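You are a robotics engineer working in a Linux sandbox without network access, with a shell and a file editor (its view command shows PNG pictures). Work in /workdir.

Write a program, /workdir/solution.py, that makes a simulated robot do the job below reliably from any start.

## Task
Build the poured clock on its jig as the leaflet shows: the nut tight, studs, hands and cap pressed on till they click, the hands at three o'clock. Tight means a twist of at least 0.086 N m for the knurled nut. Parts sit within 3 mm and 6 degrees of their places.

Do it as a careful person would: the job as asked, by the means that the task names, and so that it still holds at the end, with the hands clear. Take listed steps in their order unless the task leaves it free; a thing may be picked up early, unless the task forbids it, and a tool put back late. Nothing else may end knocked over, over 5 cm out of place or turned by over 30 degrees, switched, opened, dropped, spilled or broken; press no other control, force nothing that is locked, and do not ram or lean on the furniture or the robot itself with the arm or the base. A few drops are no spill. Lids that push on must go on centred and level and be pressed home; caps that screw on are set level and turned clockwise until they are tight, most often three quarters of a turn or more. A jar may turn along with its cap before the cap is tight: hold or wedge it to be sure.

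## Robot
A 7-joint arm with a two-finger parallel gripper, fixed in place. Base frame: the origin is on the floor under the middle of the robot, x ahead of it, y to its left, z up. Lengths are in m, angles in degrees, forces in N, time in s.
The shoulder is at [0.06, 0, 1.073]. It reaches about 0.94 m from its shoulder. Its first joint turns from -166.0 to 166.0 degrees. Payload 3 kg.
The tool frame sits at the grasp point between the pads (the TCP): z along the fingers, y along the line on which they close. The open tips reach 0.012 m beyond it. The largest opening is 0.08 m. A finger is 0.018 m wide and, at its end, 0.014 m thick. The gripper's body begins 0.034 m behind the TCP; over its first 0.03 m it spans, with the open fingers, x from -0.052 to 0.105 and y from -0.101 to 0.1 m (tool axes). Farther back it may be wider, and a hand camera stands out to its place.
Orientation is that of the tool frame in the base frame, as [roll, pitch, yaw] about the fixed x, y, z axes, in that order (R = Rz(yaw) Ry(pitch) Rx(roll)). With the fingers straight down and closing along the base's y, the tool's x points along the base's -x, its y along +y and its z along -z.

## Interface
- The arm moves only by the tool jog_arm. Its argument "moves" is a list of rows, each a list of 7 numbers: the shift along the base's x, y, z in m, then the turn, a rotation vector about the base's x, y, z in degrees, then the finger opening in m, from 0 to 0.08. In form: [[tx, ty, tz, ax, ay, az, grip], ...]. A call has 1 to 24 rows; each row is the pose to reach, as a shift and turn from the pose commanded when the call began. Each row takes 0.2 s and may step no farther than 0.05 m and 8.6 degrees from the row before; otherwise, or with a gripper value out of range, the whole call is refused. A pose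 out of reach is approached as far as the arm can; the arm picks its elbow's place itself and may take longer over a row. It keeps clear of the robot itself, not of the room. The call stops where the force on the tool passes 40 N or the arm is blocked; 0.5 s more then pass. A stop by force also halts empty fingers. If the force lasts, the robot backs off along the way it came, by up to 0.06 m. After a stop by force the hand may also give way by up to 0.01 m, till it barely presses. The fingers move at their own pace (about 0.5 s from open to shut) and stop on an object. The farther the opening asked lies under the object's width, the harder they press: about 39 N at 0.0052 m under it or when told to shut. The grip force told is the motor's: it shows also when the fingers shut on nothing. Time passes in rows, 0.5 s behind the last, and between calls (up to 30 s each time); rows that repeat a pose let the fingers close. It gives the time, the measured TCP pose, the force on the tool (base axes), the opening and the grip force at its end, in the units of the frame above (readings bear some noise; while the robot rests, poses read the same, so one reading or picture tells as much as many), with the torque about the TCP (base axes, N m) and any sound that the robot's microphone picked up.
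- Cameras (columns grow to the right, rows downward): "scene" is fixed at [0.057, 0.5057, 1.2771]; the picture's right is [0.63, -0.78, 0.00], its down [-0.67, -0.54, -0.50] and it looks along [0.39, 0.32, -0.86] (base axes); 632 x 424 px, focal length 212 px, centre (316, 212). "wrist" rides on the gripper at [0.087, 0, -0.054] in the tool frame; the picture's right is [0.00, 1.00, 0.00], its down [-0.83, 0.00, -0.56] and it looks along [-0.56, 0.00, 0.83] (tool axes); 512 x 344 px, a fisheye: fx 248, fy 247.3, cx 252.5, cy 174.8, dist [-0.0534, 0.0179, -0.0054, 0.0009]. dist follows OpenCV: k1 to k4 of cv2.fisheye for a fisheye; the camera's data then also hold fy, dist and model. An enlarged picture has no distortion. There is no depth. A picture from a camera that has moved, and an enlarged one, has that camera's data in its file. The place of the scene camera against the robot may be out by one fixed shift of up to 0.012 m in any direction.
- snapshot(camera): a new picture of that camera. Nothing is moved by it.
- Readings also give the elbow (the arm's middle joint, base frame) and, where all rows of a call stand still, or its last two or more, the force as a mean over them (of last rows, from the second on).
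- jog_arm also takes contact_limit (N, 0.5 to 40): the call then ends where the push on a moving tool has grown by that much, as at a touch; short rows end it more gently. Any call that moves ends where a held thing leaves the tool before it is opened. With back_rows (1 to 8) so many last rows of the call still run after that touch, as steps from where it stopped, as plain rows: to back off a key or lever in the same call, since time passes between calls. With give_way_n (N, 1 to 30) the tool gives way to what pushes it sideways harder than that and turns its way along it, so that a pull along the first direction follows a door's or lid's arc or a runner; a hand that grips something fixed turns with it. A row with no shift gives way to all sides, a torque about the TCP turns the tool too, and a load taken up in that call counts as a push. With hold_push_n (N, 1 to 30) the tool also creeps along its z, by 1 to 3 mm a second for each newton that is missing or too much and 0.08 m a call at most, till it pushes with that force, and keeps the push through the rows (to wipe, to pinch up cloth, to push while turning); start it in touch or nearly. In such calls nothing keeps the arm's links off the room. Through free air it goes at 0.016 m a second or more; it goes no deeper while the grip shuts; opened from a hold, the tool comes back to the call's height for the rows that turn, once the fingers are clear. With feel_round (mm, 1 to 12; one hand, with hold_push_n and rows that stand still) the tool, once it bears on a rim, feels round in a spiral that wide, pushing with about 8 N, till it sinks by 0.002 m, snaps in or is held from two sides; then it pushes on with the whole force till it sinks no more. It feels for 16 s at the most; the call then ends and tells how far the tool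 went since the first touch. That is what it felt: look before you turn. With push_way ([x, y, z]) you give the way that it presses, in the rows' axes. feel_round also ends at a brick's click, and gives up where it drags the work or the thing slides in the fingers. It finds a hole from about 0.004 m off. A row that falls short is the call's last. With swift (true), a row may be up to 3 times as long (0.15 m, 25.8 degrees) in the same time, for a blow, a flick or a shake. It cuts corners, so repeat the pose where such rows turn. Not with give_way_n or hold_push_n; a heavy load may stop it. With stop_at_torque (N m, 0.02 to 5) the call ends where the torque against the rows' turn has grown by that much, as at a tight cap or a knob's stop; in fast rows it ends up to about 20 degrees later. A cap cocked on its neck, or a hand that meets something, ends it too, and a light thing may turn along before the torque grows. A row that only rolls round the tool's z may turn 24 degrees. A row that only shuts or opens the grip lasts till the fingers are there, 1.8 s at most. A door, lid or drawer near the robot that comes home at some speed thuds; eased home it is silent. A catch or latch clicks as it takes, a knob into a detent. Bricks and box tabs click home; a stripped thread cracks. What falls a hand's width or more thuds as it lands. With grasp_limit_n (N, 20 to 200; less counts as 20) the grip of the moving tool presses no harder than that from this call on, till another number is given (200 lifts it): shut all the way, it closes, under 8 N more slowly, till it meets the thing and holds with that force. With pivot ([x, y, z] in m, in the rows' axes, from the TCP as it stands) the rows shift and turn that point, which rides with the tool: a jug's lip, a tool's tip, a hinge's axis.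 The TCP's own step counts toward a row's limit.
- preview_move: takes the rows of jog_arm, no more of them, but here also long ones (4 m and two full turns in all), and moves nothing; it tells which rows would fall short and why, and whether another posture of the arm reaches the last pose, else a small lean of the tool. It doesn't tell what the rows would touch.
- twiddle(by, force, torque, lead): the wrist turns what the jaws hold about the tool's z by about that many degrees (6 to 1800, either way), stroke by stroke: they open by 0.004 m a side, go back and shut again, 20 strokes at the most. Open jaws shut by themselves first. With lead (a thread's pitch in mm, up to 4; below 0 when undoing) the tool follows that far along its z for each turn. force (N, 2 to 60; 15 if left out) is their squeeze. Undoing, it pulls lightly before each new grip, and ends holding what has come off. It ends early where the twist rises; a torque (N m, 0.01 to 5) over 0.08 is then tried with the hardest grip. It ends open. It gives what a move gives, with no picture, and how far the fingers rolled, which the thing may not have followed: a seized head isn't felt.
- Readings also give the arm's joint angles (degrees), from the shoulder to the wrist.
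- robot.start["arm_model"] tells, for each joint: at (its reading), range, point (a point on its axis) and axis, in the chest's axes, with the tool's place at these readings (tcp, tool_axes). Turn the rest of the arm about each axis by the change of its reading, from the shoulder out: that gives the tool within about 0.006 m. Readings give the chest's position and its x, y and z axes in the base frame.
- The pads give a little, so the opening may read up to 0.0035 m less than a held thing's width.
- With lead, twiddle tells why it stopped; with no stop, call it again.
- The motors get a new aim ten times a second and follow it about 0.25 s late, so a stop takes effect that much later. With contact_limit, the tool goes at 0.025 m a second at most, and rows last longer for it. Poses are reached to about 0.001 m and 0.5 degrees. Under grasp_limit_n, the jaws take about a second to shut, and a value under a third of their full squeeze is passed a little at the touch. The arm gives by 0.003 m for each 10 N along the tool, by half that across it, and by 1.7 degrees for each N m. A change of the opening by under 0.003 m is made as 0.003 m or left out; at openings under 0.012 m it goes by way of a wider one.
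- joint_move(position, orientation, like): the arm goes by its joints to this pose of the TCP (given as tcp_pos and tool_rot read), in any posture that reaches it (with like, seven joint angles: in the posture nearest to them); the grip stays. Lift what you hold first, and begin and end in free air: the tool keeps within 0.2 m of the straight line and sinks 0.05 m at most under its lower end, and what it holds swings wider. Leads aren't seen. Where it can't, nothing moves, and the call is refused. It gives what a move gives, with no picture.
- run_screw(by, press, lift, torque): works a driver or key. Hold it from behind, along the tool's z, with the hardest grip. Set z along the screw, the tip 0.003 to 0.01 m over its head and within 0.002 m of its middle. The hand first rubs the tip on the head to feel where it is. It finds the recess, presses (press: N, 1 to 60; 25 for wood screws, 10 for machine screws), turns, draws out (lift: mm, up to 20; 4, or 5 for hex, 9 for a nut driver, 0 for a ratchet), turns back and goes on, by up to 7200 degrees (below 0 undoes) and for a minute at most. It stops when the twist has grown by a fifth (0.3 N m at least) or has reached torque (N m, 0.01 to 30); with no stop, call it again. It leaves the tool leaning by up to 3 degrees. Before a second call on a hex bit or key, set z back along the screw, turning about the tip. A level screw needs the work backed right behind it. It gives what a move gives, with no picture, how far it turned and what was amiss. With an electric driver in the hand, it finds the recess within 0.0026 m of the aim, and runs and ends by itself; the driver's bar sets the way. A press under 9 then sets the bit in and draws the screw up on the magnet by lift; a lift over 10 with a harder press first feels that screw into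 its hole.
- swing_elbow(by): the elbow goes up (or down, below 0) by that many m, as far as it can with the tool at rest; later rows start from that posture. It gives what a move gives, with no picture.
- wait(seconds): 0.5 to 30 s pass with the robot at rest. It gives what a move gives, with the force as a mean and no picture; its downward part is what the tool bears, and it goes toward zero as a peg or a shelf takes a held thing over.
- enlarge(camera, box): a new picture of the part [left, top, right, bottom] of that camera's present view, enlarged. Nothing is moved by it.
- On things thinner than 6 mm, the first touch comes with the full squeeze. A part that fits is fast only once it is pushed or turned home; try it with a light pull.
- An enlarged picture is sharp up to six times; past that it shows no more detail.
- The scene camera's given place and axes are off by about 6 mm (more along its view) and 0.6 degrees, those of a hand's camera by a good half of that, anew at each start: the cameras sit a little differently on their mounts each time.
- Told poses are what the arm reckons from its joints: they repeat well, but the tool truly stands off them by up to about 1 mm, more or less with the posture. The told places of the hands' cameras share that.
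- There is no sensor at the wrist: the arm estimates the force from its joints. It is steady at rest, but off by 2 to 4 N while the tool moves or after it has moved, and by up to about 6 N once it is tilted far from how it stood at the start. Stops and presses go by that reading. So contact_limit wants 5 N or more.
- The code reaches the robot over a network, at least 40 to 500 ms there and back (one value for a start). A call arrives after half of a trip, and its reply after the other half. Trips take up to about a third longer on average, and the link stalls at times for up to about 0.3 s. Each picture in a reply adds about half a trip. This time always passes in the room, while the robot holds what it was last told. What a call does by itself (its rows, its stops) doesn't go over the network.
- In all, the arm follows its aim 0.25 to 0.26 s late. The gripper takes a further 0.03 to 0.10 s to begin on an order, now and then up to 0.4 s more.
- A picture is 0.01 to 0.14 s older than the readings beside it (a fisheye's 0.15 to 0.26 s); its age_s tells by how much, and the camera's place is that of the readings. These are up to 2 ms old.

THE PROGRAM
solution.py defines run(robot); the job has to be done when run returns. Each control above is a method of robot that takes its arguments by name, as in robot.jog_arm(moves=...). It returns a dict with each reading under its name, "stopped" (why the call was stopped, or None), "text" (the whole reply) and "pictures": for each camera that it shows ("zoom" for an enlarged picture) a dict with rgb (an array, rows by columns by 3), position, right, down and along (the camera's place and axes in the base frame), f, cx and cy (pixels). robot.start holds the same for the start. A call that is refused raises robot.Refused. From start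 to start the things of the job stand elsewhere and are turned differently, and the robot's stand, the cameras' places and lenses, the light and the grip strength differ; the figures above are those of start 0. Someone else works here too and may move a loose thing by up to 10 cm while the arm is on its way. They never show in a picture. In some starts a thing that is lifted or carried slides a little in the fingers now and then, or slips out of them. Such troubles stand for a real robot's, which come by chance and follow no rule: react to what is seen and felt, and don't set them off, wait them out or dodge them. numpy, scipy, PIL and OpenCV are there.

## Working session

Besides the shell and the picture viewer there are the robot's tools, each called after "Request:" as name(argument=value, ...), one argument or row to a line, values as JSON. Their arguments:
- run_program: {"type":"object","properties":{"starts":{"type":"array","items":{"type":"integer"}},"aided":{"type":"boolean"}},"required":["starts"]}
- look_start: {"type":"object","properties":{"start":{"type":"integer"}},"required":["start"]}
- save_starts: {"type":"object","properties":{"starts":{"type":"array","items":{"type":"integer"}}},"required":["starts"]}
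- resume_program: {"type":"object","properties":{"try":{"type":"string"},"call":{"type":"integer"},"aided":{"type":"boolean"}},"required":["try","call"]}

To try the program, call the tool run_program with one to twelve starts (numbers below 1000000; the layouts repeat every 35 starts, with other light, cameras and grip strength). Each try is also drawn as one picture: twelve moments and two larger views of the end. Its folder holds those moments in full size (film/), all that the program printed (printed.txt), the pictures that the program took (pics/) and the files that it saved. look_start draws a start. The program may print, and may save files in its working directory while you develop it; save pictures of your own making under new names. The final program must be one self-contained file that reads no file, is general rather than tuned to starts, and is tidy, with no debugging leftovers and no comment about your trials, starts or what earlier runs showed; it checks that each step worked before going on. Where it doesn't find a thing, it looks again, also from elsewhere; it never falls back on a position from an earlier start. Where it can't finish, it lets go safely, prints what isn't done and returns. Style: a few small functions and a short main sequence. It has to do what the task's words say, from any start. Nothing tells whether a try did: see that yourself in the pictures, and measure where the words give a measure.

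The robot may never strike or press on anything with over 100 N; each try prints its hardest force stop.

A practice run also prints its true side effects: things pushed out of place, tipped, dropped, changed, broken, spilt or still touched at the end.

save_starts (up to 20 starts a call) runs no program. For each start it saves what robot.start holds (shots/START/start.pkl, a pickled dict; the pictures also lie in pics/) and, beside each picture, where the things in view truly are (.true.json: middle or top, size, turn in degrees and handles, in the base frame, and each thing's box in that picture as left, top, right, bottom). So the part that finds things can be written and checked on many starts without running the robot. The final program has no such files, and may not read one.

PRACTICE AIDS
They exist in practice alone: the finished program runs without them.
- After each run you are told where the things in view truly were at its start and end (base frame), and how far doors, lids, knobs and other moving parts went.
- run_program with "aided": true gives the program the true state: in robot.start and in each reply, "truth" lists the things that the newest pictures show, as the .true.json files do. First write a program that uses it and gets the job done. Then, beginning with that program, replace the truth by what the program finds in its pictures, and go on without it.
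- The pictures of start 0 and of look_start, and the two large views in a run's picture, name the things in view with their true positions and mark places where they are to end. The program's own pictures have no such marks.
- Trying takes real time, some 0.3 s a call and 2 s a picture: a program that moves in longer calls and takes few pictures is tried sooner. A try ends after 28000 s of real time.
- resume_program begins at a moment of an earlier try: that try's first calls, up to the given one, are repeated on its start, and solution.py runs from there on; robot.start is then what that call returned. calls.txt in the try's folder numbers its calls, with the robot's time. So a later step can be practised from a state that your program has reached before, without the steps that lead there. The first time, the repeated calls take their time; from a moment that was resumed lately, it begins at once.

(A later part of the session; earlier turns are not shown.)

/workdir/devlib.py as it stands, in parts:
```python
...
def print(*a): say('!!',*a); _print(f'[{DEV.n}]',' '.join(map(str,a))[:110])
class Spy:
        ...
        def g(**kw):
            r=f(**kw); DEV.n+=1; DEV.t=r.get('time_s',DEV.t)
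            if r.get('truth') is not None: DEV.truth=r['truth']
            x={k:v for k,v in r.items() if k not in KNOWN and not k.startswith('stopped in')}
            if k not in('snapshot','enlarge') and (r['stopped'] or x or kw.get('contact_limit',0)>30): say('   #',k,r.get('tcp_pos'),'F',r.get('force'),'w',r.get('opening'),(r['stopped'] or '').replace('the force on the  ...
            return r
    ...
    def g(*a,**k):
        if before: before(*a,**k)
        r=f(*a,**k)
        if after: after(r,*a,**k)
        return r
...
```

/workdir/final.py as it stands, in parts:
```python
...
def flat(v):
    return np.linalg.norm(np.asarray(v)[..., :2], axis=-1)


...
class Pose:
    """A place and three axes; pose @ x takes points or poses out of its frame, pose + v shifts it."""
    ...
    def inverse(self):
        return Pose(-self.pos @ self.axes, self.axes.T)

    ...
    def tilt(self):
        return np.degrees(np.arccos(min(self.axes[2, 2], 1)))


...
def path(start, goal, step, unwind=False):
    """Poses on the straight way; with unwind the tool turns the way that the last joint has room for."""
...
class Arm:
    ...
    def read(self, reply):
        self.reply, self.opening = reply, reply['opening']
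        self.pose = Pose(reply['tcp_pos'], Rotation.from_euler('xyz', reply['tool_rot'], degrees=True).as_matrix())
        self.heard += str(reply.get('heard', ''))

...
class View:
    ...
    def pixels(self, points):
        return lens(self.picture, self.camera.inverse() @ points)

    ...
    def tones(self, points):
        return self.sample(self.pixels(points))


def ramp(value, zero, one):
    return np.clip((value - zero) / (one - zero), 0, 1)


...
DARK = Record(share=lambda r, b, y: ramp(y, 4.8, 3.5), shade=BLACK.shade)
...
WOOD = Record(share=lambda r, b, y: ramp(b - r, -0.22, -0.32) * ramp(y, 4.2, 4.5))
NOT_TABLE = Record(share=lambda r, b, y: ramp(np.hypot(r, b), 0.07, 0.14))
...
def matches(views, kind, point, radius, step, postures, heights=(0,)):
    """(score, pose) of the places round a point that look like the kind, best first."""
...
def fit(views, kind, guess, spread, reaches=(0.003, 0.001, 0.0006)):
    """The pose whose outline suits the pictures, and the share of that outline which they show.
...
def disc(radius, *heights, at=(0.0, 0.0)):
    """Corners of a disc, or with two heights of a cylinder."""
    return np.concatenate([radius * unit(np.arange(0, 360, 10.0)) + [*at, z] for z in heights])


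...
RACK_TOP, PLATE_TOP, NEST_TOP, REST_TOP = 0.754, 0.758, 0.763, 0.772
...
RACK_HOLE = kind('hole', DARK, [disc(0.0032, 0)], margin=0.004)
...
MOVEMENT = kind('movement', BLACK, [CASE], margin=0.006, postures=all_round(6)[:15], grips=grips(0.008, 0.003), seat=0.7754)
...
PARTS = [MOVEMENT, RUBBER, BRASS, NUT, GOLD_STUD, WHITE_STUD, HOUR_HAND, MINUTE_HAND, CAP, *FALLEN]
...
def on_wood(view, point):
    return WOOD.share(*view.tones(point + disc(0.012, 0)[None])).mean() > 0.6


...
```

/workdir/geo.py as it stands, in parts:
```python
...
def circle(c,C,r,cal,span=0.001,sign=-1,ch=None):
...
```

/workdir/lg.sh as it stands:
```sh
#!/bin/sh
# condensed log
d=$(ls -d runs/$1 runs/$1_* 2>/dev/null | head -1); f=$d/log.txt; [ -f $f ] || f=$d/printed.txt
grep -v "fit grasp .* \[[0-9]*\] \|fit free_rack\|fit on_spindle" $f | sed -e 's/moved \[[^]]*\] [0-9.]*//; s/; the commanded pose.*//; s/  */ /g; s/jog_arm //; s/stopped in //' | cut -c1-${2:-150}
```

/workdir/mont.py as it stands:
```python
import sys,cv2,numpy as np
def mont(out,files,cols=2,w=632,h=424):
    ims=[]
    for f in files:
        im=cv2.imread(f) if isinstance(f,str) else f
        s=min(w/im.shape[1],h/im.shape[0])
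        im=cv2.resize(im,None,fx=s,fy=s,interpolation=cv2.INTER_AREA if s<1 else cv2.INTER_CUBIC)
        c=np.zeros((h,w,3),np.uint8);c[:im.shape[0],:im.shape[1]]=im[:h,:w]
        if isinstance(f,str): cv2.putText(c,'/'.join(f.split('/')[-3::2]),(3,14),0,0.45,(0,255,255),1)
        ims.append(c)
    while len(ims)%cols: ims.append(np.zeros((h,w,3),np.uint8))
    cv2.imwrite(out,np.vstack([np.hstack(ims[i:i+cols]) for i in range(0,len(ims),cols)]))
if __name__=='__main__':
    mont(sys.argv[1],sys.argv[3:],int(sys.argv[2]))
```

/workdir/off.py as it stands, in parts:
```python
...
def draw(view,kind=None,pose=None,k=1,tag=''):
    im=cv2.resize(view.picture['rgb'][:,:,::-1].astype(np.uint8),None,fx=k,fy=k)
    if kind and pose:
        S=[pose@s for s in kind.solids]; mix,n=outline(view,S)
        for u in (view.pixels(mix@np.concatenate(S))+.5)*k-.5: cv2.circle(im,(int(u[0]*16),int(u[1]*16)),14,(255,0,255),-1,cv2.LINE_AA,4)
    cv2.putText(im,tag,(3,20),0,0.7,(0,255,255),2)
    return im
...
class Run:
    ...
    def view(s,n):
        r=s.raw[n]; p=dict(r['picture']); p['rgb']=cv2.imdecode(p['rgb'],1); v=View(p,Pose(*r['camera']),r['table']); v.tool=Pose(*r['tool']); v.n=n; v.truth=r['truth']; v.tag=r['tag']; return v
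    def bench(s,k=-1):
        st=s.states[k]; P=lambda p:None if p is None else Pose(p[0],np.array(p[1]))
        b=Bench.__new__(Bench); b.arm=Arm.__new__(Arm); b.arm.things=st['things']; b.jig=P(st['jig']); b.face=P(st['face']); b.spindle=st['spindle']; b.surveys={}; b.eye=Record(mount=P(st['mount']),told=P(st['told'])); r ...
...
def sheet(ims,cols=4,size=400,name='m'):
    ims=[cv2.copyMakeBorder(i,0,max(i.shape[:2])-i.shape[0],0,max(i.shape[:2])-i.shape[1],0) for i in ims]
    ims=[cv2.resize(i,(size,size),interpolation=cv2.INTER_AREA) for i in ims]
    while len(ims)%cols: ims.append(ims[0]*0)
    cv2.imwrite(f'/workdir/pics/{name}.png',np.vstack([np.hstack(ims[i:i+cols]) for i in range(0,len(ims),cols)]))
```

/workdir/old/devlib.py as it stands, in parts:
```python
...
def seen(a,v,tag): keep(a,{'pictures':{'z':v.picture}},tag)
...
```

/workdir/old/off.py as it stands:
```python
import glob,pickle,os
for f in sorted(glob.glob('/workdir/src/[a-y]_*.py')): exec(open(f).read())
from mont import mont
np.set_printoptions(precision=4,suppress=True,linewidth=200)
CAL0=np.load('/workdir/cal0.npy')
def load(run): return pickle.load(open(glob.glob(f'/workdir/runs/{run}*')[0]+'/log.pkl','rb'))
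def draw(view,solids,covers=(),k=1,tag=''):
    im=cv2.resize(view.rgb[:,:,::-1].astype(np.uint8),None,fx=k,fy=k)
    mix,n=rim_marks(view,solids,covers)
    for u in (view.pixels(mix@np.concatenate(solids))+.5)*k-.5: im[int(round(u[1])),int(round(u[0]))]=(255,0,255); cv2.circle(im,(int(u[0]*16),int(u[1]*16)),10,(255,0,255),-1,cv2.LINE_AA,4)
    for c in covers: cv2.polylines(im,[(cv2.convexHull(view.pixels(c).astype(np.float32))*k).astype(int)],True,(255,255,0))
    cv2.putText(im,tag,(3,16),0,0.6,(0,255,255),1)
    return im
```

```bash
cd /workdir && cat > t_hole.py <<'E'
exec(open('/workdir/off.py').read())
ims=[]
for d in sorted(glob.glob('/workdir/runs/03[237]_*')):
    R=Run(os.path.basename(d)); b=R.bench(2)
    ns=[n for n,r in R.raw.items() if r['tag'].startswith('free_rack') and r['camera'][0][2]>0.97][:1]
    for n in ns:
        v=R.view(n); holes=matches([v],RACK_HOLE,b.jig@[0.2,-0.03,RACK_TOP],0.12,0.001,RACK_HOLE.postures)
        out=[];im=draw(v,tag=d[-11:])
        for s,h in holes:
            p=b.jig.inverse()@h.pos; t=v.tones(h.pos+disc(0.012,0)[None]); w=WOOD.share(*t).mean(); nt=NOT_TABLE.share(*t).mean()
            if 0.14<p[0]<0.275 and nt>0.5:
                out.append(f'{s:.2f}/{w:.1f}/{nt:.1f}'); cv2.circle(im,tuple(int(x) for x in v.pixels(h.pos)),12,(0,0,255) if nt>0.85 else (255,0,0),2)
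        print(d[-11:],' '.join(out[:14]),len(out)); ims.append(im)
sheet(ims[-20:],5,320)
E
python3 t_hole.py
cat > t_tilt.py <<'E'
exec(open('/workdir/off.py').read())
for run in ('037_start39','032_start6','032_start7','037_start41','037_start44','037_start36','033_start40'):
    R=Run(run)
    for f in [f for f in R.fits if f['who']=='take_aim' and f['kind']=='movement'][:3]:
        v=R.view(f['views'][0]); g=Pose(*f['guess']); tr=[x for x in v.truth if 'movement' in x['name']]
        out=[]
        for sp,re in (([.0006,.0006,.002,1.5,1.5,3],(0.003,0.001,0.0006)),([.0006,.0006,.002,6,6,3],(0.003,0.003,0.001,0.0006)),([.001,.001,.002,6,6,6],(0.005,0.003,0.002,0.001,0.0006))):
            p,q=fit([v],MOVEMENT,g,sp,re); out.append(f'q {q:.2f} tilt {p.tilt():.1f} {np.round((p.pos-g.pos)*1e3,1)}')
        print(run,v.n,tr and tr[0]['tilt'],' | '.join(out))
E
python3 t_tilt.py
```

```text
/032_start0 0.66/1.0/1.0 0.65/1.0/1.0 0.65/1.0/1.0 0.64/1.0/1.0 0.64/1.0/1.0 0.63/1.0/1.0 0.34/1.0/1.0 0.29/1.0/1.0 0.29/0.8/1.0 0.28/0.4/0.6 0.28/0.8/1.0 0.27/0.4/0.5 0.27/0.4/0.6 0.27/0.4/0.6 15
/032_start1 0.62/1.0/1.0 0.56/1.0/1.0 0.48/1.0/1.0 0.48/1.0/1.0 0.48/1.0/1.0 0.46/1.0/1.0 0.46/1.0/1.0 0.44/1.0/1.0 0.44/1.0/1.0 0.37/1.0/1.0 10
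032_start10 0.50/1.0/1.0 0.50/1.0/1.0 0.50/1.0/1.0 0.38/1.0/1.0 0.38/1.0/1.0 0.36/1.0/1.0 0.36/1.0/1.0 0.36/1.0/1.0 0.36/1.0/1.0 0.32/1.0/1.0 0.32/1.0/1.0 0.31/1.0/1.0 0.31/1.0/1.0 0.31/1.0/1.0 17
032_start11 0.64/1.0/1.0 0.61/1.0/1.0 0.61/1.0/1.0 0.60/1.0/1.0 0.59/1.0/1.0 0.59/1.0/1.0 0.57/1.0/1.0 0.27/1.0/1.0 8
032_start13 0.63/1.0/1.0 0.56/1.0/1.0 0.52/1.0/1.0 0.49/1.0/1.0 0.45/1.0/1.0 0.37/1.0/1.0 0.37/1.0/1.0 7
032_start14 0.54/1.0/1.0 0.53/1.0/1.0 0.52/1.0/1.0 0.52/1.0/1.0 0.51/1.0/1.0 0.51/1.0/1.0 0.33/0.0/0.6 0.27/0.0/0.5 8
032_start17 0.63/1.0/1.0 0.59/1.0/1.0 0.55/1.0/1.0 0.49/1.0/1.0 0.49/1.0/1.0 0.45/1.0/1.0 0.45/1.0/1.0 0.45/1.0/1.0 0.44/1.0/1.0 0.41/1.0/1.0 0.41/1.0/1.0 0.37/1.0/1.0 0.37/1.0/1.0 13
/032_start2 0.60/1.0/1.0 0.60/1.0/1.0 0.59/1.0/1.0 0.58/1.0/1.0 0.58/1.0/1.0 0.57/1.0/1.0 6
/032_start4 0.54/1.0/1.0 0.54/1.0/1.0 0.53/1.0/1.0 0.53/1.0/1.0 0.53/1.0/1.0 0.53/1.0/1.0 0.52/1.0/1.0 0.51/1.0/1.0 8
/032_start6 0.68/1.0/1.0 0.67/1.0/1.0 0.67/1.0/1.0 0.66/1.0/1.0 0.66/1.0/1.0 0.60/1.0/1.0 6
/032_start7 0.45/1.0/1.0 0.41/1.0/1.0 0.41/1.0/1.0 0.40/1.0/1.0 0.40/1.0/1.0 0.36/1.0/1.0 0.36/1.0/1.0 0.34/1.0/1.0 0.34/1.0/1.0 9
/032_start8 0.59/1.0/1.0 0.57/1.0/1.0 0.54/1.0/1.0 0.46/1.0/1.0 0.44/1.0/1.0 0.44/1.0/1.0 0.43/1.0/1.0 0.38/0.0/0.6 0.28/0.0/0.6 0.25/1.0/1.0 10
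033_start37 0.70/1.0/1.0 0.69/1.0/1.0 0.68/1.0/1.0 0.68/1.0/1.0 0.67/1.0/1.0 0.64/1.0/1.0 6
033_start40 0.59/1.0/1.0 0.57/1.0/1.0 0.56/1.0/1.0 0.56/1.0/1.0 0.56/1.0/1.0 0.53/1.0/1.0 0.51/1.0/1.0 0.26/1.0/1.0 8
033_start42 0.39/1.0/1.0 0.34/1.0/1.0 0.34/1.0/1.0 0.34/1.0/1.0 0.34/1.0/1.0 0.32/1.0/1.0 0.29/1.0/1.0 0.29/1.0/1.0 0.29/1.0/1.0 0.29/1.0/1.0 0.28/1.0/1.0 0.28/1.0/1.0 0.28/1.0/1.0 0.28/1.0/1.0 16
033_start43 0.60/1.0/1.0 0.59/1.0/1.0 0.59/1.0/1.0 0.59/1.0/1.0 0.58/1.0/1.0 0.57/1.0/1.0 0.56/1.0/1.0 0.56/1.0/1.0 0.35/0.0/0.6 0.30/1.0/1.0 0.30/0.0/0.8 0.28/0.0/0.6 0.28/0.8/1.0 0.27/0.8/1.0 15
033_start45 0.45/1.0/1.0 0.42/1.0/1.0 0.42/1.0/1.0 0.33/1.0/1.0 0.33/1.0/1.0 0.30/1.0/1.0 0.30/1.0/1.0 0.27/1.0/1.0 0.27/1.0/1.0 0.27/1.0/1.0 0.26/0.4/0.8 0.26/0.4/0.8 0.25/1.0/1.0 0.25/1.0/1.0 20
033_start46 0.65/1.0/1.0 0.65/1.0/1.0 0.65/1.0/1.0 0.63/1.0/1.0 0.62/1.0/1.0 0.61/1.0/1.0 0.55/1.0/1.0 0.33/0.0/0.6 0.28/0.0/0.5 0.26/1.0/1.0 0.25/1.0/1.0 11
033_start47 0.63/1.0/1.0 0.58/1.0/1.0 0.57/1.0/1.0 0.54/1.0/1.0 0.48/1.0/1.0 0.48/1.0/1.0 0.48/1.0/1.0 0.48/1.0/1.0 0.42/1.0/1.0 9
033_start49 0.63/1.0/1.0 0.63/1.0/1.0 0.62/1.0/1.0 0.61/1.0/1.0 0.59/1.0/1.0 0.58/1.0/1.0 0.37/0.0/0.8 0.29/0.0/0.6 8
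033_start51 0.63/1.0/1.0 0.62/1.0/1.0 0.62/1.0/1.0 0.62/1.0/1.0 0.61/1.0/1.0 0.60/1.0/1.0 0.57/1.0/1.0 0.32/1.0/1.0 0.32/1.0/1.0 0.32/1.0/1.0 0.31/0.4/0.7 0.31/0.4/0.6 0.30/0.4/0.6 0.30/0.4/0.6 16
033_start53 0.63/1.0/1.0 0.63/1.0/1.0 0.62/1.0/1.0 0.62/1.0/1.0 0.61/1.0/1.0 0.60/1.0/1.0 0.50/0.4/0.7 0.47/0.4/0.8 0.30/0.4/0.7 0.27/0.4/0.7 0.27/0.4/0.7 0.27/0.3/0.7 0.26/0.3/0.6 0.26/0.3/0.6 14
033_start54 0.49/1.0/1.0 0.46/1.0/1.0 0.46/1.0/1.0 0.44/1.0/1.0 0.39/1.0/1.0 0.39/1.0/1.0 0.30/1.0/1.0 7
037_start35 0.60/1.0/1.0 0.59/1.0/1.0 0.59/1.0/1.0 0.58/1.0/1.0 0.58/1.0/1.0 0.58/1.0/1.0 0.37/0.0/0.5 0.33/0.0/0.8 0.29/1.0/1.0 0.29/0.0/0.8 0.29/1.0/1.0 0.27/0.4/0.7 0.26/0.4/0.8 0.26/0.4/0.8 16
037_start36 0.35/1.0/1.0 0.28/1.0/1.0 0.28/1.0/1.0 0.27/1.0/1.0 0.27/1.0/1.0 0.27/1.0/1.0 6
037_start38 0.54/1.0/1.0 0.53/1.0/1.0 0.50/1.0/1.0 0.49/1.0/1.0 0.49/1.0/1.0 0.43/1.0/1.0 0.43/1.0/1.0 0.40/1.0/1.0 0.40/1.0/1.0 0.40/1.0/1.0 10
037_start41 0.61/1.0/1.0 0.61/1.0/1.0 0.60/1.0/1.0 0.59/1.0/1.0 0.59/1.0/1.0 0.59/1.0/1.0 0.28/1.0/1.0 7
037_start44 0.60/1.0/1.0 0.59/1.0/1.0 0.59/1.0/1.0 0.59/1.0/1.0 0.58/1.0/1.0 0.58/1.0/1.0 0.58/1.0/1.0 0.31/0.3/0.5 0.29/0.4/0.8 0.28/0.4/0.8 0.27/0.4/0.8 0.27/1.0/1.0 0.27/0.4/0.8 0.26/1.0/1.0 14
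037_start48 0.69/1.0/1.0 0.68/1.0/1.0 0.66/1.0/1.0 0.63/1.0/1.0 0.62/1.0/1.0 0.52/1.0/1.0 6
037_start52 0.52/1.0/1.0 0.47/1.0/1.0 0.47/1.0/1.0 0.46/1.0/1.0 0.41/1.0/1.0 0.38/1.0/1.0 0.38/1.0/1.0 0.38/1.0/1.0 0.36/1.0/1.0 0.36/1.0/1.0 0.36/1.0/1.0 0.36/1.0/1.0 0.33/1.0/1.0 0.33/1.0/1.0 17
037_start75 0.57/1.0/1.0 0.57/1.0/1.0 0.57/1.0/1.0 0.56/1.0/1.0 0.56/1.0/1.0 0.55/1.0/1.0 6
037_start82 0.67/1.0/1.0 0.66/1.0/1.0 0.65/1.0/1.0 0.65/1.0/1.0 0.62/1.0/1.0 0.59/1.0/1.0 0.36/0.0/0.6 0.35/0.0/0.6 0.28/0.9/1.0 9
037_start86 0.67/1.0/1.0 0.65/1.0/1.0 0.65/1.0/1.0 0.64/1.0/1.0 0.63/1.0/1.0 0.62/1.0/1.0 0.58/1.0/1.0 0.37/1.0/1.0 0.31/1.0/1.0 0.31/0.4/0.6 0.31/0.4/0.5 0.31/0.4/0.7 0.31/0.4/0.6 0.30/0.4/0.5 18
037_start39 22 0 q 0.79 tilt 0.4 [-0.   0.3 -0.1] | q 0.74 tilt 0.4 [-0.   0.3 -0.1] | q 0.63 tilt 2.6 [-0.3 -0.8  0.7]
037_start39 23 5 q 0.61 tilt 0.2 [-0.  -0.5 -0.5] | q 0.80 tilt 4.6 [ 0.6 -0.9  0.2] | q 0.80 tilt 4.7 [ 0.7 -1.   0.3]
037_start39 24 6 q 0.56 tilt 0.8 [-0.3 -0.2 -0.1] | q 0.81 tilt 5.7 [ 0.7 -0.8  1. ] | q 0.80 tilt 6.0 [ 0.9 -0.9  1.2]
032_start6 22 0 q 0.72 tilt 0.3 [-0.3 -0.1  0.5] | q 0.72 tilt 0.3 [-0.3 -0.1  0.5] | q 0.72 tilt 0.3 [-0.3 -0.1  0.5]
032_start6 23 2 q 0.71 tilt 1.2 [ 0.2 -0.1  0.1] | q 0.75 tilt 2.6 [ 0.3 -0.2  0.4] | q 0.76 tilt 2.6 [ 0.4 -0.2  0.4]
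032_start6 24 3 q 0.75 tilt 1.8 [ 0.2 -0.1  0.3] | q 0.78 tilt 2.7 [ 0.3 -0.2  0.6] | q 0.78 tilt 2.7 [ 0.3 -0.2  0.6]
032_start7 22 0 q 0.56 tilt 0.2 [ 0.2 -0.1 -0.4] | q 0.56 tilt 1.8 [ 0.2 -0.  -0.6] | q 0.69 tilt 2.3 [ 1.  -2.5 -2.2]
037_start41 22 0 q 0.74 tilt 0.4 [-0.2  0.3  0.1] | q 0.74 tilt 0.4 [-0.2  0.3  0.1] | q 0.74 tilt 0.4 [-0.2  0.3  0.1]
037_start44 22 0 q 0.69 tilt 0.5 [-0.2 -0.2 -3.1] | q 0.57 tilt 4.9 [ 0.2  0.3 -2. ] | q 0.72 tilt 0.4 [-0.3 -0.2 -3.2]
037_start36 22 0 q 0.69 tilt 0.3 [-0.3  0.   0.4] | q 0.69 tilt 0.3 [-0.3  0.   0.4] | q 0.55 tilt 4.3 [ 0.6  1.8 -1.1]
033_start40 45 8 q 0.47 tilt 0.9 [-0.  -0.2  1. ] | q 0.77 tilt 7.4 [0.4 0.1 0.5] | q 0.77 tilt 7.4 [0.4 0.1 0.5]
```

View /workdir/pics/m.png

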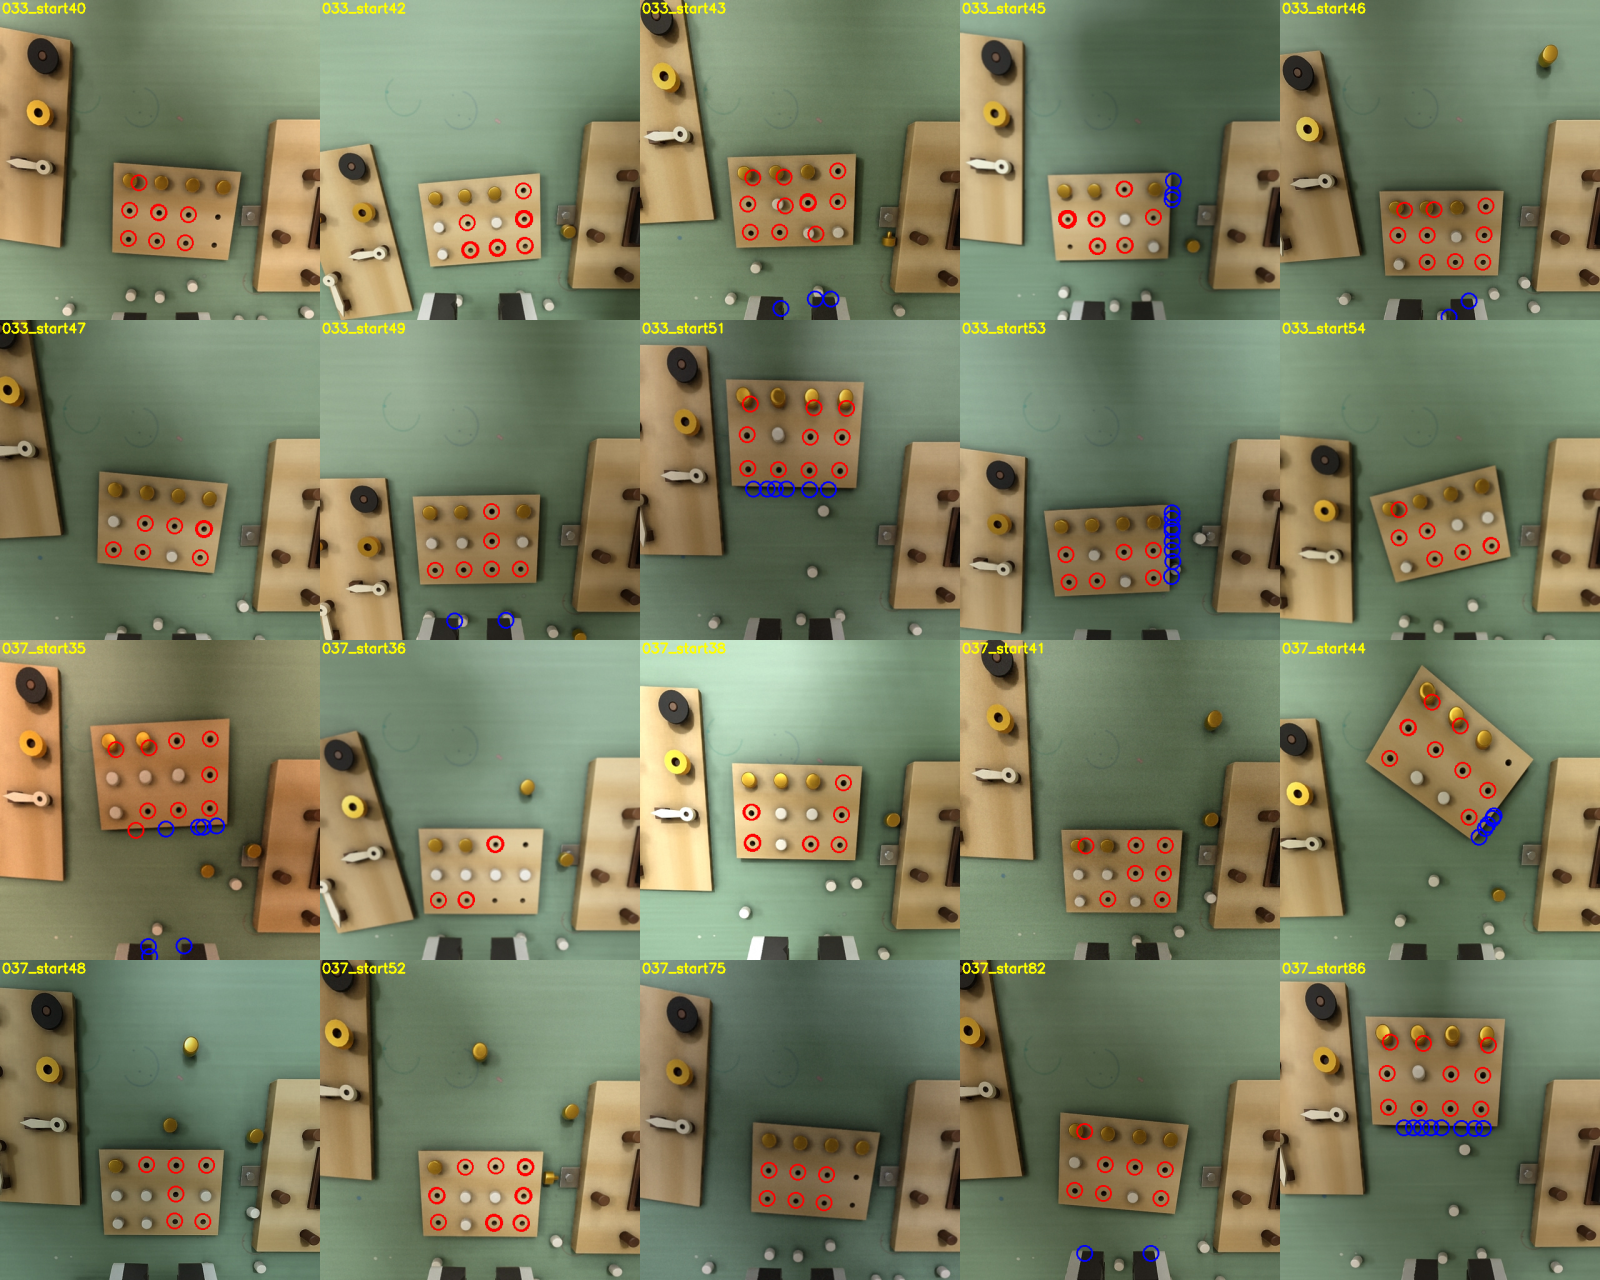

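```bash
cd /workdir && cat > t_hole.py <<'E'
exec(open('/workdir/off.py').read())
DARK.share=lambda r,b,y: ramp(y-ndimage.uniform_filter(y,15),0,-0.9)
for d in sorted(glob.glob('/workdir/runs/03[237]_*')):
    R=Run(os.path.basename(d)); b=R.bench(2)
    ns=[n for n,r in R.raw.items() if r['tag'].startswith('free_rack') and r['camera'][0][2]>0.97][:1]
    for n in ns:
        v=R.view(n); holes=matches([v],RACK_HOLE,b.jig@[0.2,-0.03,RACK_TOP],0.12,0.001,RACK_HOLE.postures)
        out=[];seen=[]
        studs=[np.array(x['centre']) for x in v.truth if 'stud' in x['name'] and 'rack' not in x['name']]
        for s,h in holes:
            p=b.jig.inverse()@h.pos
            if 0.12<p[0]<0.28 and on_wood(v,h.pos) and all(flat(p-q)>0.004 for q in seen):
                seen.append(p); out.append(f'{s:.2f}'+('*' if any(flat(h.pos-c)<0.014 for c in studs) else ''))
        print(d[-11:],' '.join(out[:14]),len(out))
E
python3 t_hole.py
cat > t_tilt.py <<'E'
exec(open('/workdir/off.py').read())
import collections
N=collections.Counter()
for d in sorted(glob.glob('/workdir/runs/03[237]_*')):
    R=Run(os.path.basename(d))
    for f in [f for f in R.fits if f['who']=='take_aim']:
        v=R.view(f['views'][0]); g=Pose(*f['guess']); k=Record(solids=f['solids'],colour=[p for p in PARTS if p.name==f['kind']][0].colour)
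        tr=[x for x in v.truth if f['kind'].split()[0] in x['name'] and f['kind'].split()[-1] in x['name'] and np.linalg.norm(np.array(x['centre'])-g.pos)<0.03]
        p0,q0=Pose(*f['pose']),f['q']; p,q=fit([v],k,g,[.0006,.0006,.002,6,6,3],(0.003,0.003,0.001,0.0006)); N[f['kind']]+=1
        if q>q0+0.08 or (tr and 3<tr[0]['tilt']<30): print(d[-11:],v.n,f['kind'],'true',tr and tr[0]['tilt'],f'q {q0:.2f} tilt {p0.tilt():.1f} | q {q:.2f} tilt {p.tilt():.1f}',np.round((p.pos-p0.pos)*1e3,1))
print(N)
E
python3 t_tilt.py
```

```text
/032_start0 0.65 0.65 0.64 0.64 0.63 0.62 0.33* 0.31* 0.31* 0.28* 0.26* 11
/032_start1 0.64 0.63 0.61 0.61 0.60 0.59 6
032_start10 0.59 0.59 0.58 0.57 0.56 0.55 0.55 0.30* 0.25* 9
032_start11 0.63 0.63 0.63 0.62 0.62 0.62 0.61 0.27* 0.26* 9
032_start13 0.64 0.63 0.63 0.63 0.62 0.61 6
032_start14 0.54 0.54 0.54 0.53 0.53 0.53 0.27* 0.26* 8
032_start17 0.64 0.63 0.61 0.61 0.60 0.60 0.60 0.59 0.31* 9
/032_start2 0.59 0.59 0.59 0.59 0.59 0.58 6
/032_start4 0.58 0.58 0.58 0.58 0.58 0.57 0.57 0.27* 8
/032_start6 0.67 0.67 0.67 0.67 0.66 0.66 6
/032_start7 0.57 0.55 0.55 0.55 0.54 0.54 6
/032_start8 0.60 0.60 0.59 0.58 0.58 0.58 0.29* 0.26* 8
033_start37 0.68 0.67 0.67 0.67 0.67 0.66 6
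033_start40 0.63 0.62 0.62 0.61 0.61 0.61 0.60 0.60 0.26* 9
033_start42 0.57 0.57 0.56 0.56 0.55 0.55 0.26* 7
033_start43 0.64 0.63 0.62 0.62 0.62 0.60 0.36* 0.35* 0.29* 0.26* 0.26* 11
033_start45 0.52 0.52 0.51 0.51 0.50 0.49 0.48 0.28* 8
033_start46 0.66 0.66 0.65 0.65 0.65 0.64 0.64 0.28* 0.26* 9
033_start47 0.62 0.61 0.60 0.60 0.60 0.59 6
033_start49 0.63 0.63 0.62 0.62 0.60 0.60 0.28* 7
033_start51 0.62 0.62 0.62 0.61 0.60 0.60 0.60 0.34* 0.32* 0.31* 10
033_start53 0.62 0.62 0.61 0.61 0.61 0.60 6
033_start54 0.56 0.55 0.54 0.53 0.53 0.31* 0.30* 7
037_start35 0.59 0.59 0.58 0.58 0.57 0.57 0.29* 0.29* 0.27* 9
037_start36 0.51 0.51 0.50 0.50 0.48 0.45 6
037_start38 0.62 0.61 0.61 0.61 0.60 0.60 0.36* 0.28* 8
037_start41 0.62 0.61 0.61 0.61 0.60 0.60 0.27* 0.25* 8
037_start44 0.63 0.63 0.63 0.62 0.62 0.61 0.60 0.30* 0.28* 0.26* 10
037_start48 0.67 0.67 0.66 0.66 0.66 0.66 6
037_start52 0.59 0.59 0.59 0.58 0.57 0.57 0.56 0.55 0.31* 9
037_start75 0.59 0.58 0.58 0.58 0.58 0.57 0.57 0.56 8
037_start82 0.66 0.65 0.65 0.65 0.64 0.64 0.28* 7
037_start86 0.65 0.64 0.64 0.64 0.64 0.63 0.63 0.40* 0.30* 0.28* 0.25* 11
/032_start0 81 gold stud true 4 q 0.80 tilt 0.4 | q 0.80 tilt 1.7 [ 0.  -0.1  0. ]Traceback (most recent call last):
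  File "/workdir/t_tilt.py", line 7, in <module>
    v=R.view(f['views'][0]); g=Pose(*f['guess']); k=Record(solids=f['solids'],colour=[p for p in PARTS if p.name==f['kind']][0].colour)
                                                                                     ~~~~~~~~~~~~~~~~~~~~~~~~~~~~~~~~~~~~~~~^^^
IndexError: list index out of range
```

```bash
cd /workdir && sed -i "s/if f\['who'\]=='take_aim'\]:/if f['who']=='take_aim' and f['kind']!='ring']:/" t_tilt.py && python3 t_tilt.py; ./lg.sh 037_start44 200 | awk -F'[][ ]' '$2>=425 && $2<=470' | head -30;  ./lg.sh 037_start35 200 | awk -F'[][ ]' '$2>=655' | grep -v "examine white\|grip at" | head -30
```

```text
/032_start0 81 gold stud true 4 q 0.80 tilt 0.4 | q 0.80 tilt 1.7 [ 0.  -0.1  0. ]
/032_start0 118 white stud true 0 q 0.58 tilt 0.1 | q 0.67 tilt 1.3 [ 0. -0.  0.]
/032_start0 157 minute hand true [] q 0.45 tilt 0.5 | q 0.56 tilt 2.0 [-0.  0. -0.]
/032_start0 169 cap true [] q 0.63 tilt 0.2 | q 0.71 tilt 2.0 [-0.1  0.1  0.1]
/032_start1 123 white stud true 1 q 0.64 tilt 0.2 | q 0.79 tilt 1.9 [-0.   0.   0.7]
/032_start1 134 white stud true 0 q 0.55 tilt 0.4 | q 0.70 tilt 3.3 [ 0.1 -0.   0.2]
032_start10 132 white stud true 17 q 0.63 tilt 73.2 | q 0.66 tilt 74.4 [-0.1  0.   0. ]
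032_start11 97 gold stud true 15 q 0.81 tilt 73.9 | q 0.83 tilt 77.7 [-0.6 -0.6  0.4]
032_start11 124 gold stud true 17 q 0.84 tilt 72.6 | q 0.79 tilt 77.8 [0.3 0.4 0.5]
032_start11 190 white stud true 17 q 0.41 tilt 73.1 | q 0.40 tilt 74.2 [-0.2 -0.2  0.3]
032_start13 120 white stud true 0 q 0.66 tilt 0.0 | q 0.76 tilt 2.7 [ 0.  -0.1 -0. ]
032_start14 44 gold stud true 17 q 0.84 tilt 72.4 | q 0.84 tilt 71.7 [ 0.2  0.3 -0.1]
032_start17 60 gold stud true 17 q 0.86 tilt 72.4 | q 0.87 tilt 71.6 [ 0.3  0.3 -0.1]
032_start17 150 white stud true 17 q 0.63 tilt 73.1 | q 0.58 tilt 74.1 [-0.   0.2 -0.4]
032_start17 175 white stud true 17 q 0.58 tilt 73.2 | q 0.49 tilt 74.8 [ 0.1 -0.2  0.1]
032_start17 202 white stud true 17 q 0.56 tilt 73.2 | q 0.50 tilt 73.1 [ 0.5  0.4 -0.7]
032_start17 220 minute hand true [] q 0.46 tilt 0.5 | q 0.59 tilt 1.1 [-0. -0.  0.]
/032_start4 106 white stud true 0 q 0.53 tilt 0.0 | q 0.61 tilt 2.4 [-0.1  0.1  0. ]
/032_start4 111 white stud true 0 q 0.60 tilt 0.1 | q 0.71 tilt 2.1 [-0.1  0.1  0.5]
/032_start6 136 white stud true 0 q 0.74 tilt 0.0 | q 0.83 tilt 2.1 [-0.1  0.   0.1]
/032_start7 95 gold stud true 0 q 0.78 tilt 0.4 | q 0.87 tilt 2.8 [ 0.   0.1 -0.1]
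/032_start7 125 white stud true 0 q 0.64 tilt 0.2 | q 0.72 tilt 1.7 [-0. -0.  0.]
/032_start7 131 white stud true 0 q 0.65 tilt 0.1 | q 0.77 tilt 2.2 [ 0.  -0.2  0.6]
/032_start7 161 white stud true 17 q 0.84 tilt 72.7 | q 0.83 tilt 72.1 [ 0.2  0.1 -0.1]
/032_start8 41 gold stud true 90 q 0.79 tilt 0.5 | q 0.93 tilt 3.5 [ 0.  -0.4 -0. ]
/032_start8 45 gold stud true 17 q 0.75 tilt 73.0 | q 0.80 tilt 74.6 [-0.2  0.1  0.2]
/032_start8 89 gold stud true 4 q 0.82 tilt 0.1 | q 0.88 tilt 1.8 [-0.  -0.  -0.1]
/032_start8 119 white stud true 0 q 0.69 tilt 0.0 | q 0.78 tilt 2.9 [-0.   0.   0.1]
/032_start8 149 minute hand true [] q 0.50 tilt 0.4 | q 0.59 tilt 1.5 [-0.   0.   0.3]
033_start37 118 white stud true 0 q 0.64 tilt 0.1 | q 0.75 tilt 2.0 [-0.   0.1  0. ]
033_start37 128 white stud true 5 q 0.83 tilt 0.3 | q 0.78 tilt 3.5 [-0.   0.2  0. ]
033_start37 141 hour hand true 5 q 0.96 tilt 0.4 | q 0.97 tilt 2.2 [0.1 0.  0.1]
033_start40 45 movement true 8 q 0.54 tilt 1.9 | q 0.77 tilt 7.4 [ 0.4  0.3 -0.5]
033_start40 153 white stud true 6 q 0.83 tilt 0.3 | q 0.88 tilt 2.6 [-0.1  0.   0. ]
033_start42 156 white stud true 17 q 0.59 tilt 72.9 | q 0.66 tilt 70.0 [ 0.2  0.  -0.2]
033_start42 312 cap true 6 q 0.79 tilt 0.1 | q 0.77 tilt 2.7 [-0.  0.  0.]
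033_start43 52 gold stud true 17 q 0.87 tilt 73.2 | q 0.83 tilt 73.9 [-0.2  0.2  0.1]
033_start45 112 white stud true 0 q 0.56 tilt 0.1 | q 0.65 tilt 2.1 [-0.   0.1  0. ]
033_start45 125 white stud true 17 q 0.21 tilt 72.8 | q 0.27 tilt 73.5 [ 0.7  0.6 -0.5]
033_start46 32 white stud true 6 q 0.72 tilt 0.2 | q 0.74 tilt 4.8 [ 0.1 -0.1  0. ]
033_start46 54 rubber washer true 4 q 0.82 tilt 2.4 | q 0.82 tilt 3.8 [ 0.1  0.1 -0.1]
033_start46 95 gold stud true 17 q 0.82 tilt 73.0 | q 0.81 tilt 74.1 [-0.1 -0.2  0.1]
033_start47 134 white stud true 17 q 0.53 tilt 73.3 | q 0.67 tilt 76.9 [ 0.6  0.5 -0.9]
033_start49 114 white stud true 17 q 0.46 tilt 73.3 | q 0.53 tilt 74.5 [-0.1 -0.  -0. ]
033_start49 120 white stud true 1 q 0.71 tilt 0.3 | q 0.80 tilt 1.9 [-0.  -0.   0.1]
033_start53 125 white stud true 38 q 0.29 tilt 0.3 | q 0.40 tilt 0.3 [ 0.   0.1 -0.8]
033_start53 148 white stud true 17 q 0.51 tilt 73.1 | q 0.60 tilt 76.5 [ 0.3 -0.2 -0.6]
033_start54 47 rubber washer true 4 q 0.84 tilt 2.4 | q 0.83 tilt 3.5 [ 0.   0.1 -0.1]
033_start54 59 brass washer true 4 q 0.69 tilt 0.9 | q 0.82 tilt 4.4 [ 0.2 -0.1 -0. ]
037_start38 106 white stud true 0 q 0.60 tilt 0.1 | q 0.69 tilt 2.6 [-0.1  0.1  0.1]
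037_start38 111 white stud true 0 q 0.66 tilt 0.3 | q 0.75 tilt 2.0 [-0.   0.   0.1]
037_start38 116 white stud true 1 q 0.72 tilt 0.1 | q 0.80 tilt 2.2 [-0.1 -0.   0.1]
037_start38 121 white stud true 0 q 0.72 tilt 0.0 | q 0.83 tilt 3.1 [-0.  -0.1  0.1]
037_start38 158 minute hand true [] q 0.44 tilt 0.1 | q 0.58 tilt 1.9 [-0.   0.1 -0. ]
037_start39 23 movement true 5 q 0.61 tilt 0.2 | q 0.80 tilt 4.6 [ 0.6 -0.4  0.7]
037_start39 24 movement true 6 q 0.56 tilt 0.9 | q 0.81 tilt 5.7 [ 1.  -0.6  1.1]
037_start39 40 movement true 6 q 0.21 tilt 0.9 | q 0.34 tilt 9.7 [ 0.4 -0.2 -2.4]
037_start39 41 movement true 6 q 0.21 tilt 0.6 | q 0.26 tilt 7.1 [ 0.2 -0.1 -1.5]
037_start39 42 movement true 6 q 0.29 tilt 1.1 | q 0.25 tilt 4.2 [ 0.6 -0.7  0.9]
037_start41 146 white stud true 5 q 0.78 tilt 0.3 | q 0.77 tilt 0.4 [ 0.  0. -0.]
037_start44 107 white stud true 8 q 0.73 tilt 0.1 | q 0.76 tilt 3.7 [-0.1  0.1  0.1]
037_start52 53 gold stud true 17 q 0.79 tilt 72.5 | q 0.80 tilt 71.9 [ 0.3  0.3 -0.1]
037_start52 148 white stud true 4 q 0.64 tilt 0.3 | q 0.88 tilt 3.6 [ 0.2 -0.1  0. ]
037_start52 149 white stud true 4 q 0.69 tilt 0.2 | q 0.83 tilt 2.6 [ 0.1 -0.1  0. ]
037_start75 47 rubber washer true 4 q 0.84 tilt 2.1 | q 0.83 tilt 3.7 [-0.1  0.1 -0. ]
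037_start75 158 minute hand true [] q 0.48 tilt 0.3 | q 0.58 tilt 1.1 [-0.1  0.   0.1]
037_start82 97 white stud true 5 q 0.82 tilt 0.5 | q 0.80 tilt 2.9 [-0.2  0.   0. ]
037_start85 133 white stud true 0 q 0.62 tilt 0.3 | q 0.73 tilt 3.1 [-0.  -0.1  0. ]
037_start86 75 gold stud true 2 q 0.64 tilt 0.1 | q 0.73 tilt 3.1 [-0.1 -0.1 -0.1]
037_start86 85 white stud true 8 q 0.76 tilt 0.2 | q 0.74 tilt 1.9 [-0. -0.  0.]
037_start86 120 white stud true 1 q 0.58 tilt 0.2 | q 0.67 tilt 2.3 [-0. -0.  0.]
Counter({'white stud': 291, 'gold stud': 149, 'movement': 44, 'rubber washer': 32, 'brass washer': 32, 'nut': 30, 'hour hand': 25, 'cap': 23, 'minute hand': 21})
[426 913] fit take_aim white stud [115] [0.2153 0.5736 0.8111] yaw 15.2 tilt 0.2 q 0.71 | true [-0.3 0.4 -4.1] yaw -128.0 tilt 1 z [0.799, 0.816]
[426 913] fit take_aim ring [115] [0.2153 0.5716 0.785 ] yaw 0.0 tilt 0.0 q 1.00 
[426 913] held [-0.1506 0.1172 10.4645] w 0.0108 37.8 aim-pose [ 0.0223 -0.385 -0.0188] [72, 30, 3, 117, -3, 33, 17]
[428 917] lowered: tool-goal [0.1136 0.3634 1.5358] F [0.3, -0.2, 4.0]
[429 918] # [0.2154, 0.572, 0.8013] F [-0.3, -2.5, 8.9] w 0.0108 
[430 919] # [0.2155, 0.572, 0.8002] F [-0.9, -5.2, 13.8] w 0.0108 {'heard': 'snap'}
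[431 920] pressed True [ 0.3136 -0.0366 0.5358]
[432 921] == set_stud 10 real 1358 cpu 103
[439 930] fit examine white stud 0 [117, 118] [0.4504 0.5519 0.7513] yaw -0.1 tilt 0.0 q 1.00 | true [-0.4 0.1 -3.3] yaw -102.0 tilt 0 z [0.74, 0.756]
[439 930] fit examine white stud 57 [117, 118] [0.4505 0.5521 0.7499] yaw 70.8 tilt 0.0 q 0.62 | true [-0.5 -0.1 -1.9] yaw -102.0 tilt 0 z [0.74, 0.756]
[439 930] grip at [0.127 0.124 0.751] yaw 0 lean 0 shift 0 tips -1.5 w 0.012 clear [ 6. 15. 12. 19. 48.] over -108
[439 930] grip at [0.127 0.124 0.751] yaw 0 lean 0 shift 0 tips -1.5 w 0.012 clear [ 6. 15. 12. 19. 48.] over -108
[439 930] grip at [0.127 0.124 0.751] yaw 0 lean 0 shift 0 tips -1.5 w 0.012 clear [ 6. 15. 12. 19. 48.] over -108
[439 930] grip at [0.127 0.124 0.751] yaw 0 lean 0 shift 0 tips -1.5 w 0.012 clear [ 6. 15. 12. 19. 48.] over -108
[441 937] fit grasp white stud [117, 118, 119] [0.4504 0.5519 0.7512] yaw -0.4 tilt 0.6 q 0.52 | true [-6.4 39.1 -3.2] yaw 131.0 tilt 0 z [0.74, 0.756]
[441 937] !! set_stud: it is no longer where it was
[443 940] == set_stud 10 real 1383 cpu 110
[451 947] fit examine white stud 0 [122, 123] [0.4445 0.59 0.7514] yaw 0.0 tilt 0.0 q 1.00 | true [-0.5 1. -3.4] yaw 131.0 tilt 0 z [0.74, 0.756]
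[451 947] grip at [0.096 0.147 0.751] yaw 0 lean 0 shift 0 tips -1.5 w 0.012 clear [16. 15. 30. 13. 34.] over -80
[451 947] grip at [0.096 0.147 0.751] yaw 0 lean 0 shift 0 tips -1.5 w 0.012 clear [16. 15. 30. 13. 34.] over -80
[451 947] grip at [0.096 0.147 0.751] yaw 0 lean 0 shift 0 tips -1.5 w 0.012 clear [16. 15. 30. 13. 34.] over -80
[451 947] grip at [0.096 0.147 0.751] yaw 0 lean 0 shift 0 tips -1.5 w 0.012 clear [16. 15. 30. 13. 34.] over -80
[453 954] fit grasp white stud [122, 123, 124] [0.4446 0.59 0.7513] yaw 0.1 tilt 0.9 q 1.00 | true [-0.6 1. -3.3] yaw 131.0 tilt 0 z [0.74, 0.756]
[458 969] fit take_aim white stud [125] [0.2597 0.614 0.8117] yaw 14.9 tilt 0.3 q 0.80 | true [-0.7 -0. -2.7] yaw 146.0 tilt 0 z [0.8, 0.817]
[458 969] fit take_aim ring [125] [0.2592 0.6129 0.785 ] yaw 0.0 tilt 0.0 q 1.00 
[458 969] held [-0.2978 0.0892 10.1526] w 0.0104 35.2 aim-pose [-0.4374 0.0414 0.1709] [70, 36, 2, 105, -2, 39, 13]
[460 973] # [0.2594, 0.6134, 0.801] F [1.1, -0.5, 0.7] w 0.0104 row 7: touch
[460 973] lowered: tool-goal [0.2948 0.806 1.347 ] F [1.1, -0.5, 0.7]
[461 975] # [0.2589, 0.6129, 0.8002] F [1.4, 0.6, 5.1] w 0.0104 
[462 976] # [0.2588, 0.613, 0.7998] F [0.7, -1.9, 10.5] w 0.0108 
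[657 1489] on_spindle hour hand (array([-0.0818, 0.666 , -1.1259]), np.float64(-0.2), np.float64(0.81), '')
[657 1489] == set_hand minute hand 12 real 2113 cpu 169
[663 1499] fit examine hour hand 0 [202, 203] [0.5593 0.2115 0.7587] yaw 40.6 tilt 0.0 q 0.79 
[663 1499] fit examine minute hand 0 [202, 203] [0.5593 0.2114 0.759 ] yaw 41.0 tilt 0.0 q 0.98 
[663 1499] == stand_up real 2126 cpu 172
[667 1509] fit grasp minute hand [202, 203, 205] [0.5591 0.2114 0.7593] yaw 40.8 tilt 0.9 q 0.98 
[670 1516] !! set_hand: it is not in the fingers
[672 1520] == set_hand minute hand 12 real 2145 cpu 172
[676 1525] on_spindle minute hand None
[742 1635] fit examine hour hand 0 [239, 240] [0.5721 0.1967 0.7462] yaw 42.0 tilt 41.5 q 0.66 
[742 1635] fit examine minute hand 0 [239, 240] [0.5721 0.1974 0.746 ] yaw 40.1 tilt 33.7 q 0.74 
[744 1642] fit grasp minute hand [239, 240, 241] [0.5719 0.1977 0.7462] yaw 39.6 tilt 33.7 q 0.72 
[745 1645] # [0.5725, 0.1914, 0.7658] F [0.2, -1.6, 0.8] w 0.0232 row 9: touch
[745 1645] !! set_hand: the fingers met something
[747 1648] == set_hand minute hand 12 real 2326 cpu 200
[751 1654] on_spindle minute hand None
[811 1768] fit examine hour hand 0 [272, 273] [0.5717 0.1955 0.7493] yaw 41.1 tilt 0.0 q 0.63 
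[811 1768] fit examine minute hand 0 [272, 273] [0.5719 0.1964 0.7481] yaw 40.6 tilt 35.2 q 0.74 
[813 1777] fit grasp minute hand [272, 273, 274] [0.5717 0.1967 0.7481] yaw 40.0 tilt 35.2 q 0.73 
[814 1780] # [0.5717, 0.1902, 0.7657] F [-2.4, -1.4, 0.4] w 0.0218 row 12: touch
[814 1780] !! set_hand: the fingers met something
[816 1784] == set_hand minute hand 12 real 2605 cpu 235
[820 1790] on_spindle minute hand None
[864 1871] fit examine hour hand 0 [297, 298] [0.572 0.1966 0.7465] yaw 40.9 tilt 0.0 q 0.66 
[864 1871] fit examine minute hand 0 [297, 298] [0.5721 0.197 0.7461] yaw 40.3 tilt 32.8 q 0.73 
[866 1878] fit grasp minute hand [297, 298, 299] [0.572 0.1973 0.7465] yaw 39.9 tilt 32.9 q 0.72 
[867 1881] # [0.5721, 0.1904, 0.765] F [-0.1, -1.1, 0.3] w 0.0218 row 10: touch
[867 1881] !! set_hand: the fingers met something
[869 1884] == set_hand minute hand 12 real 2799 cpu 258
[873 1890] on_spindle minute hand None
```

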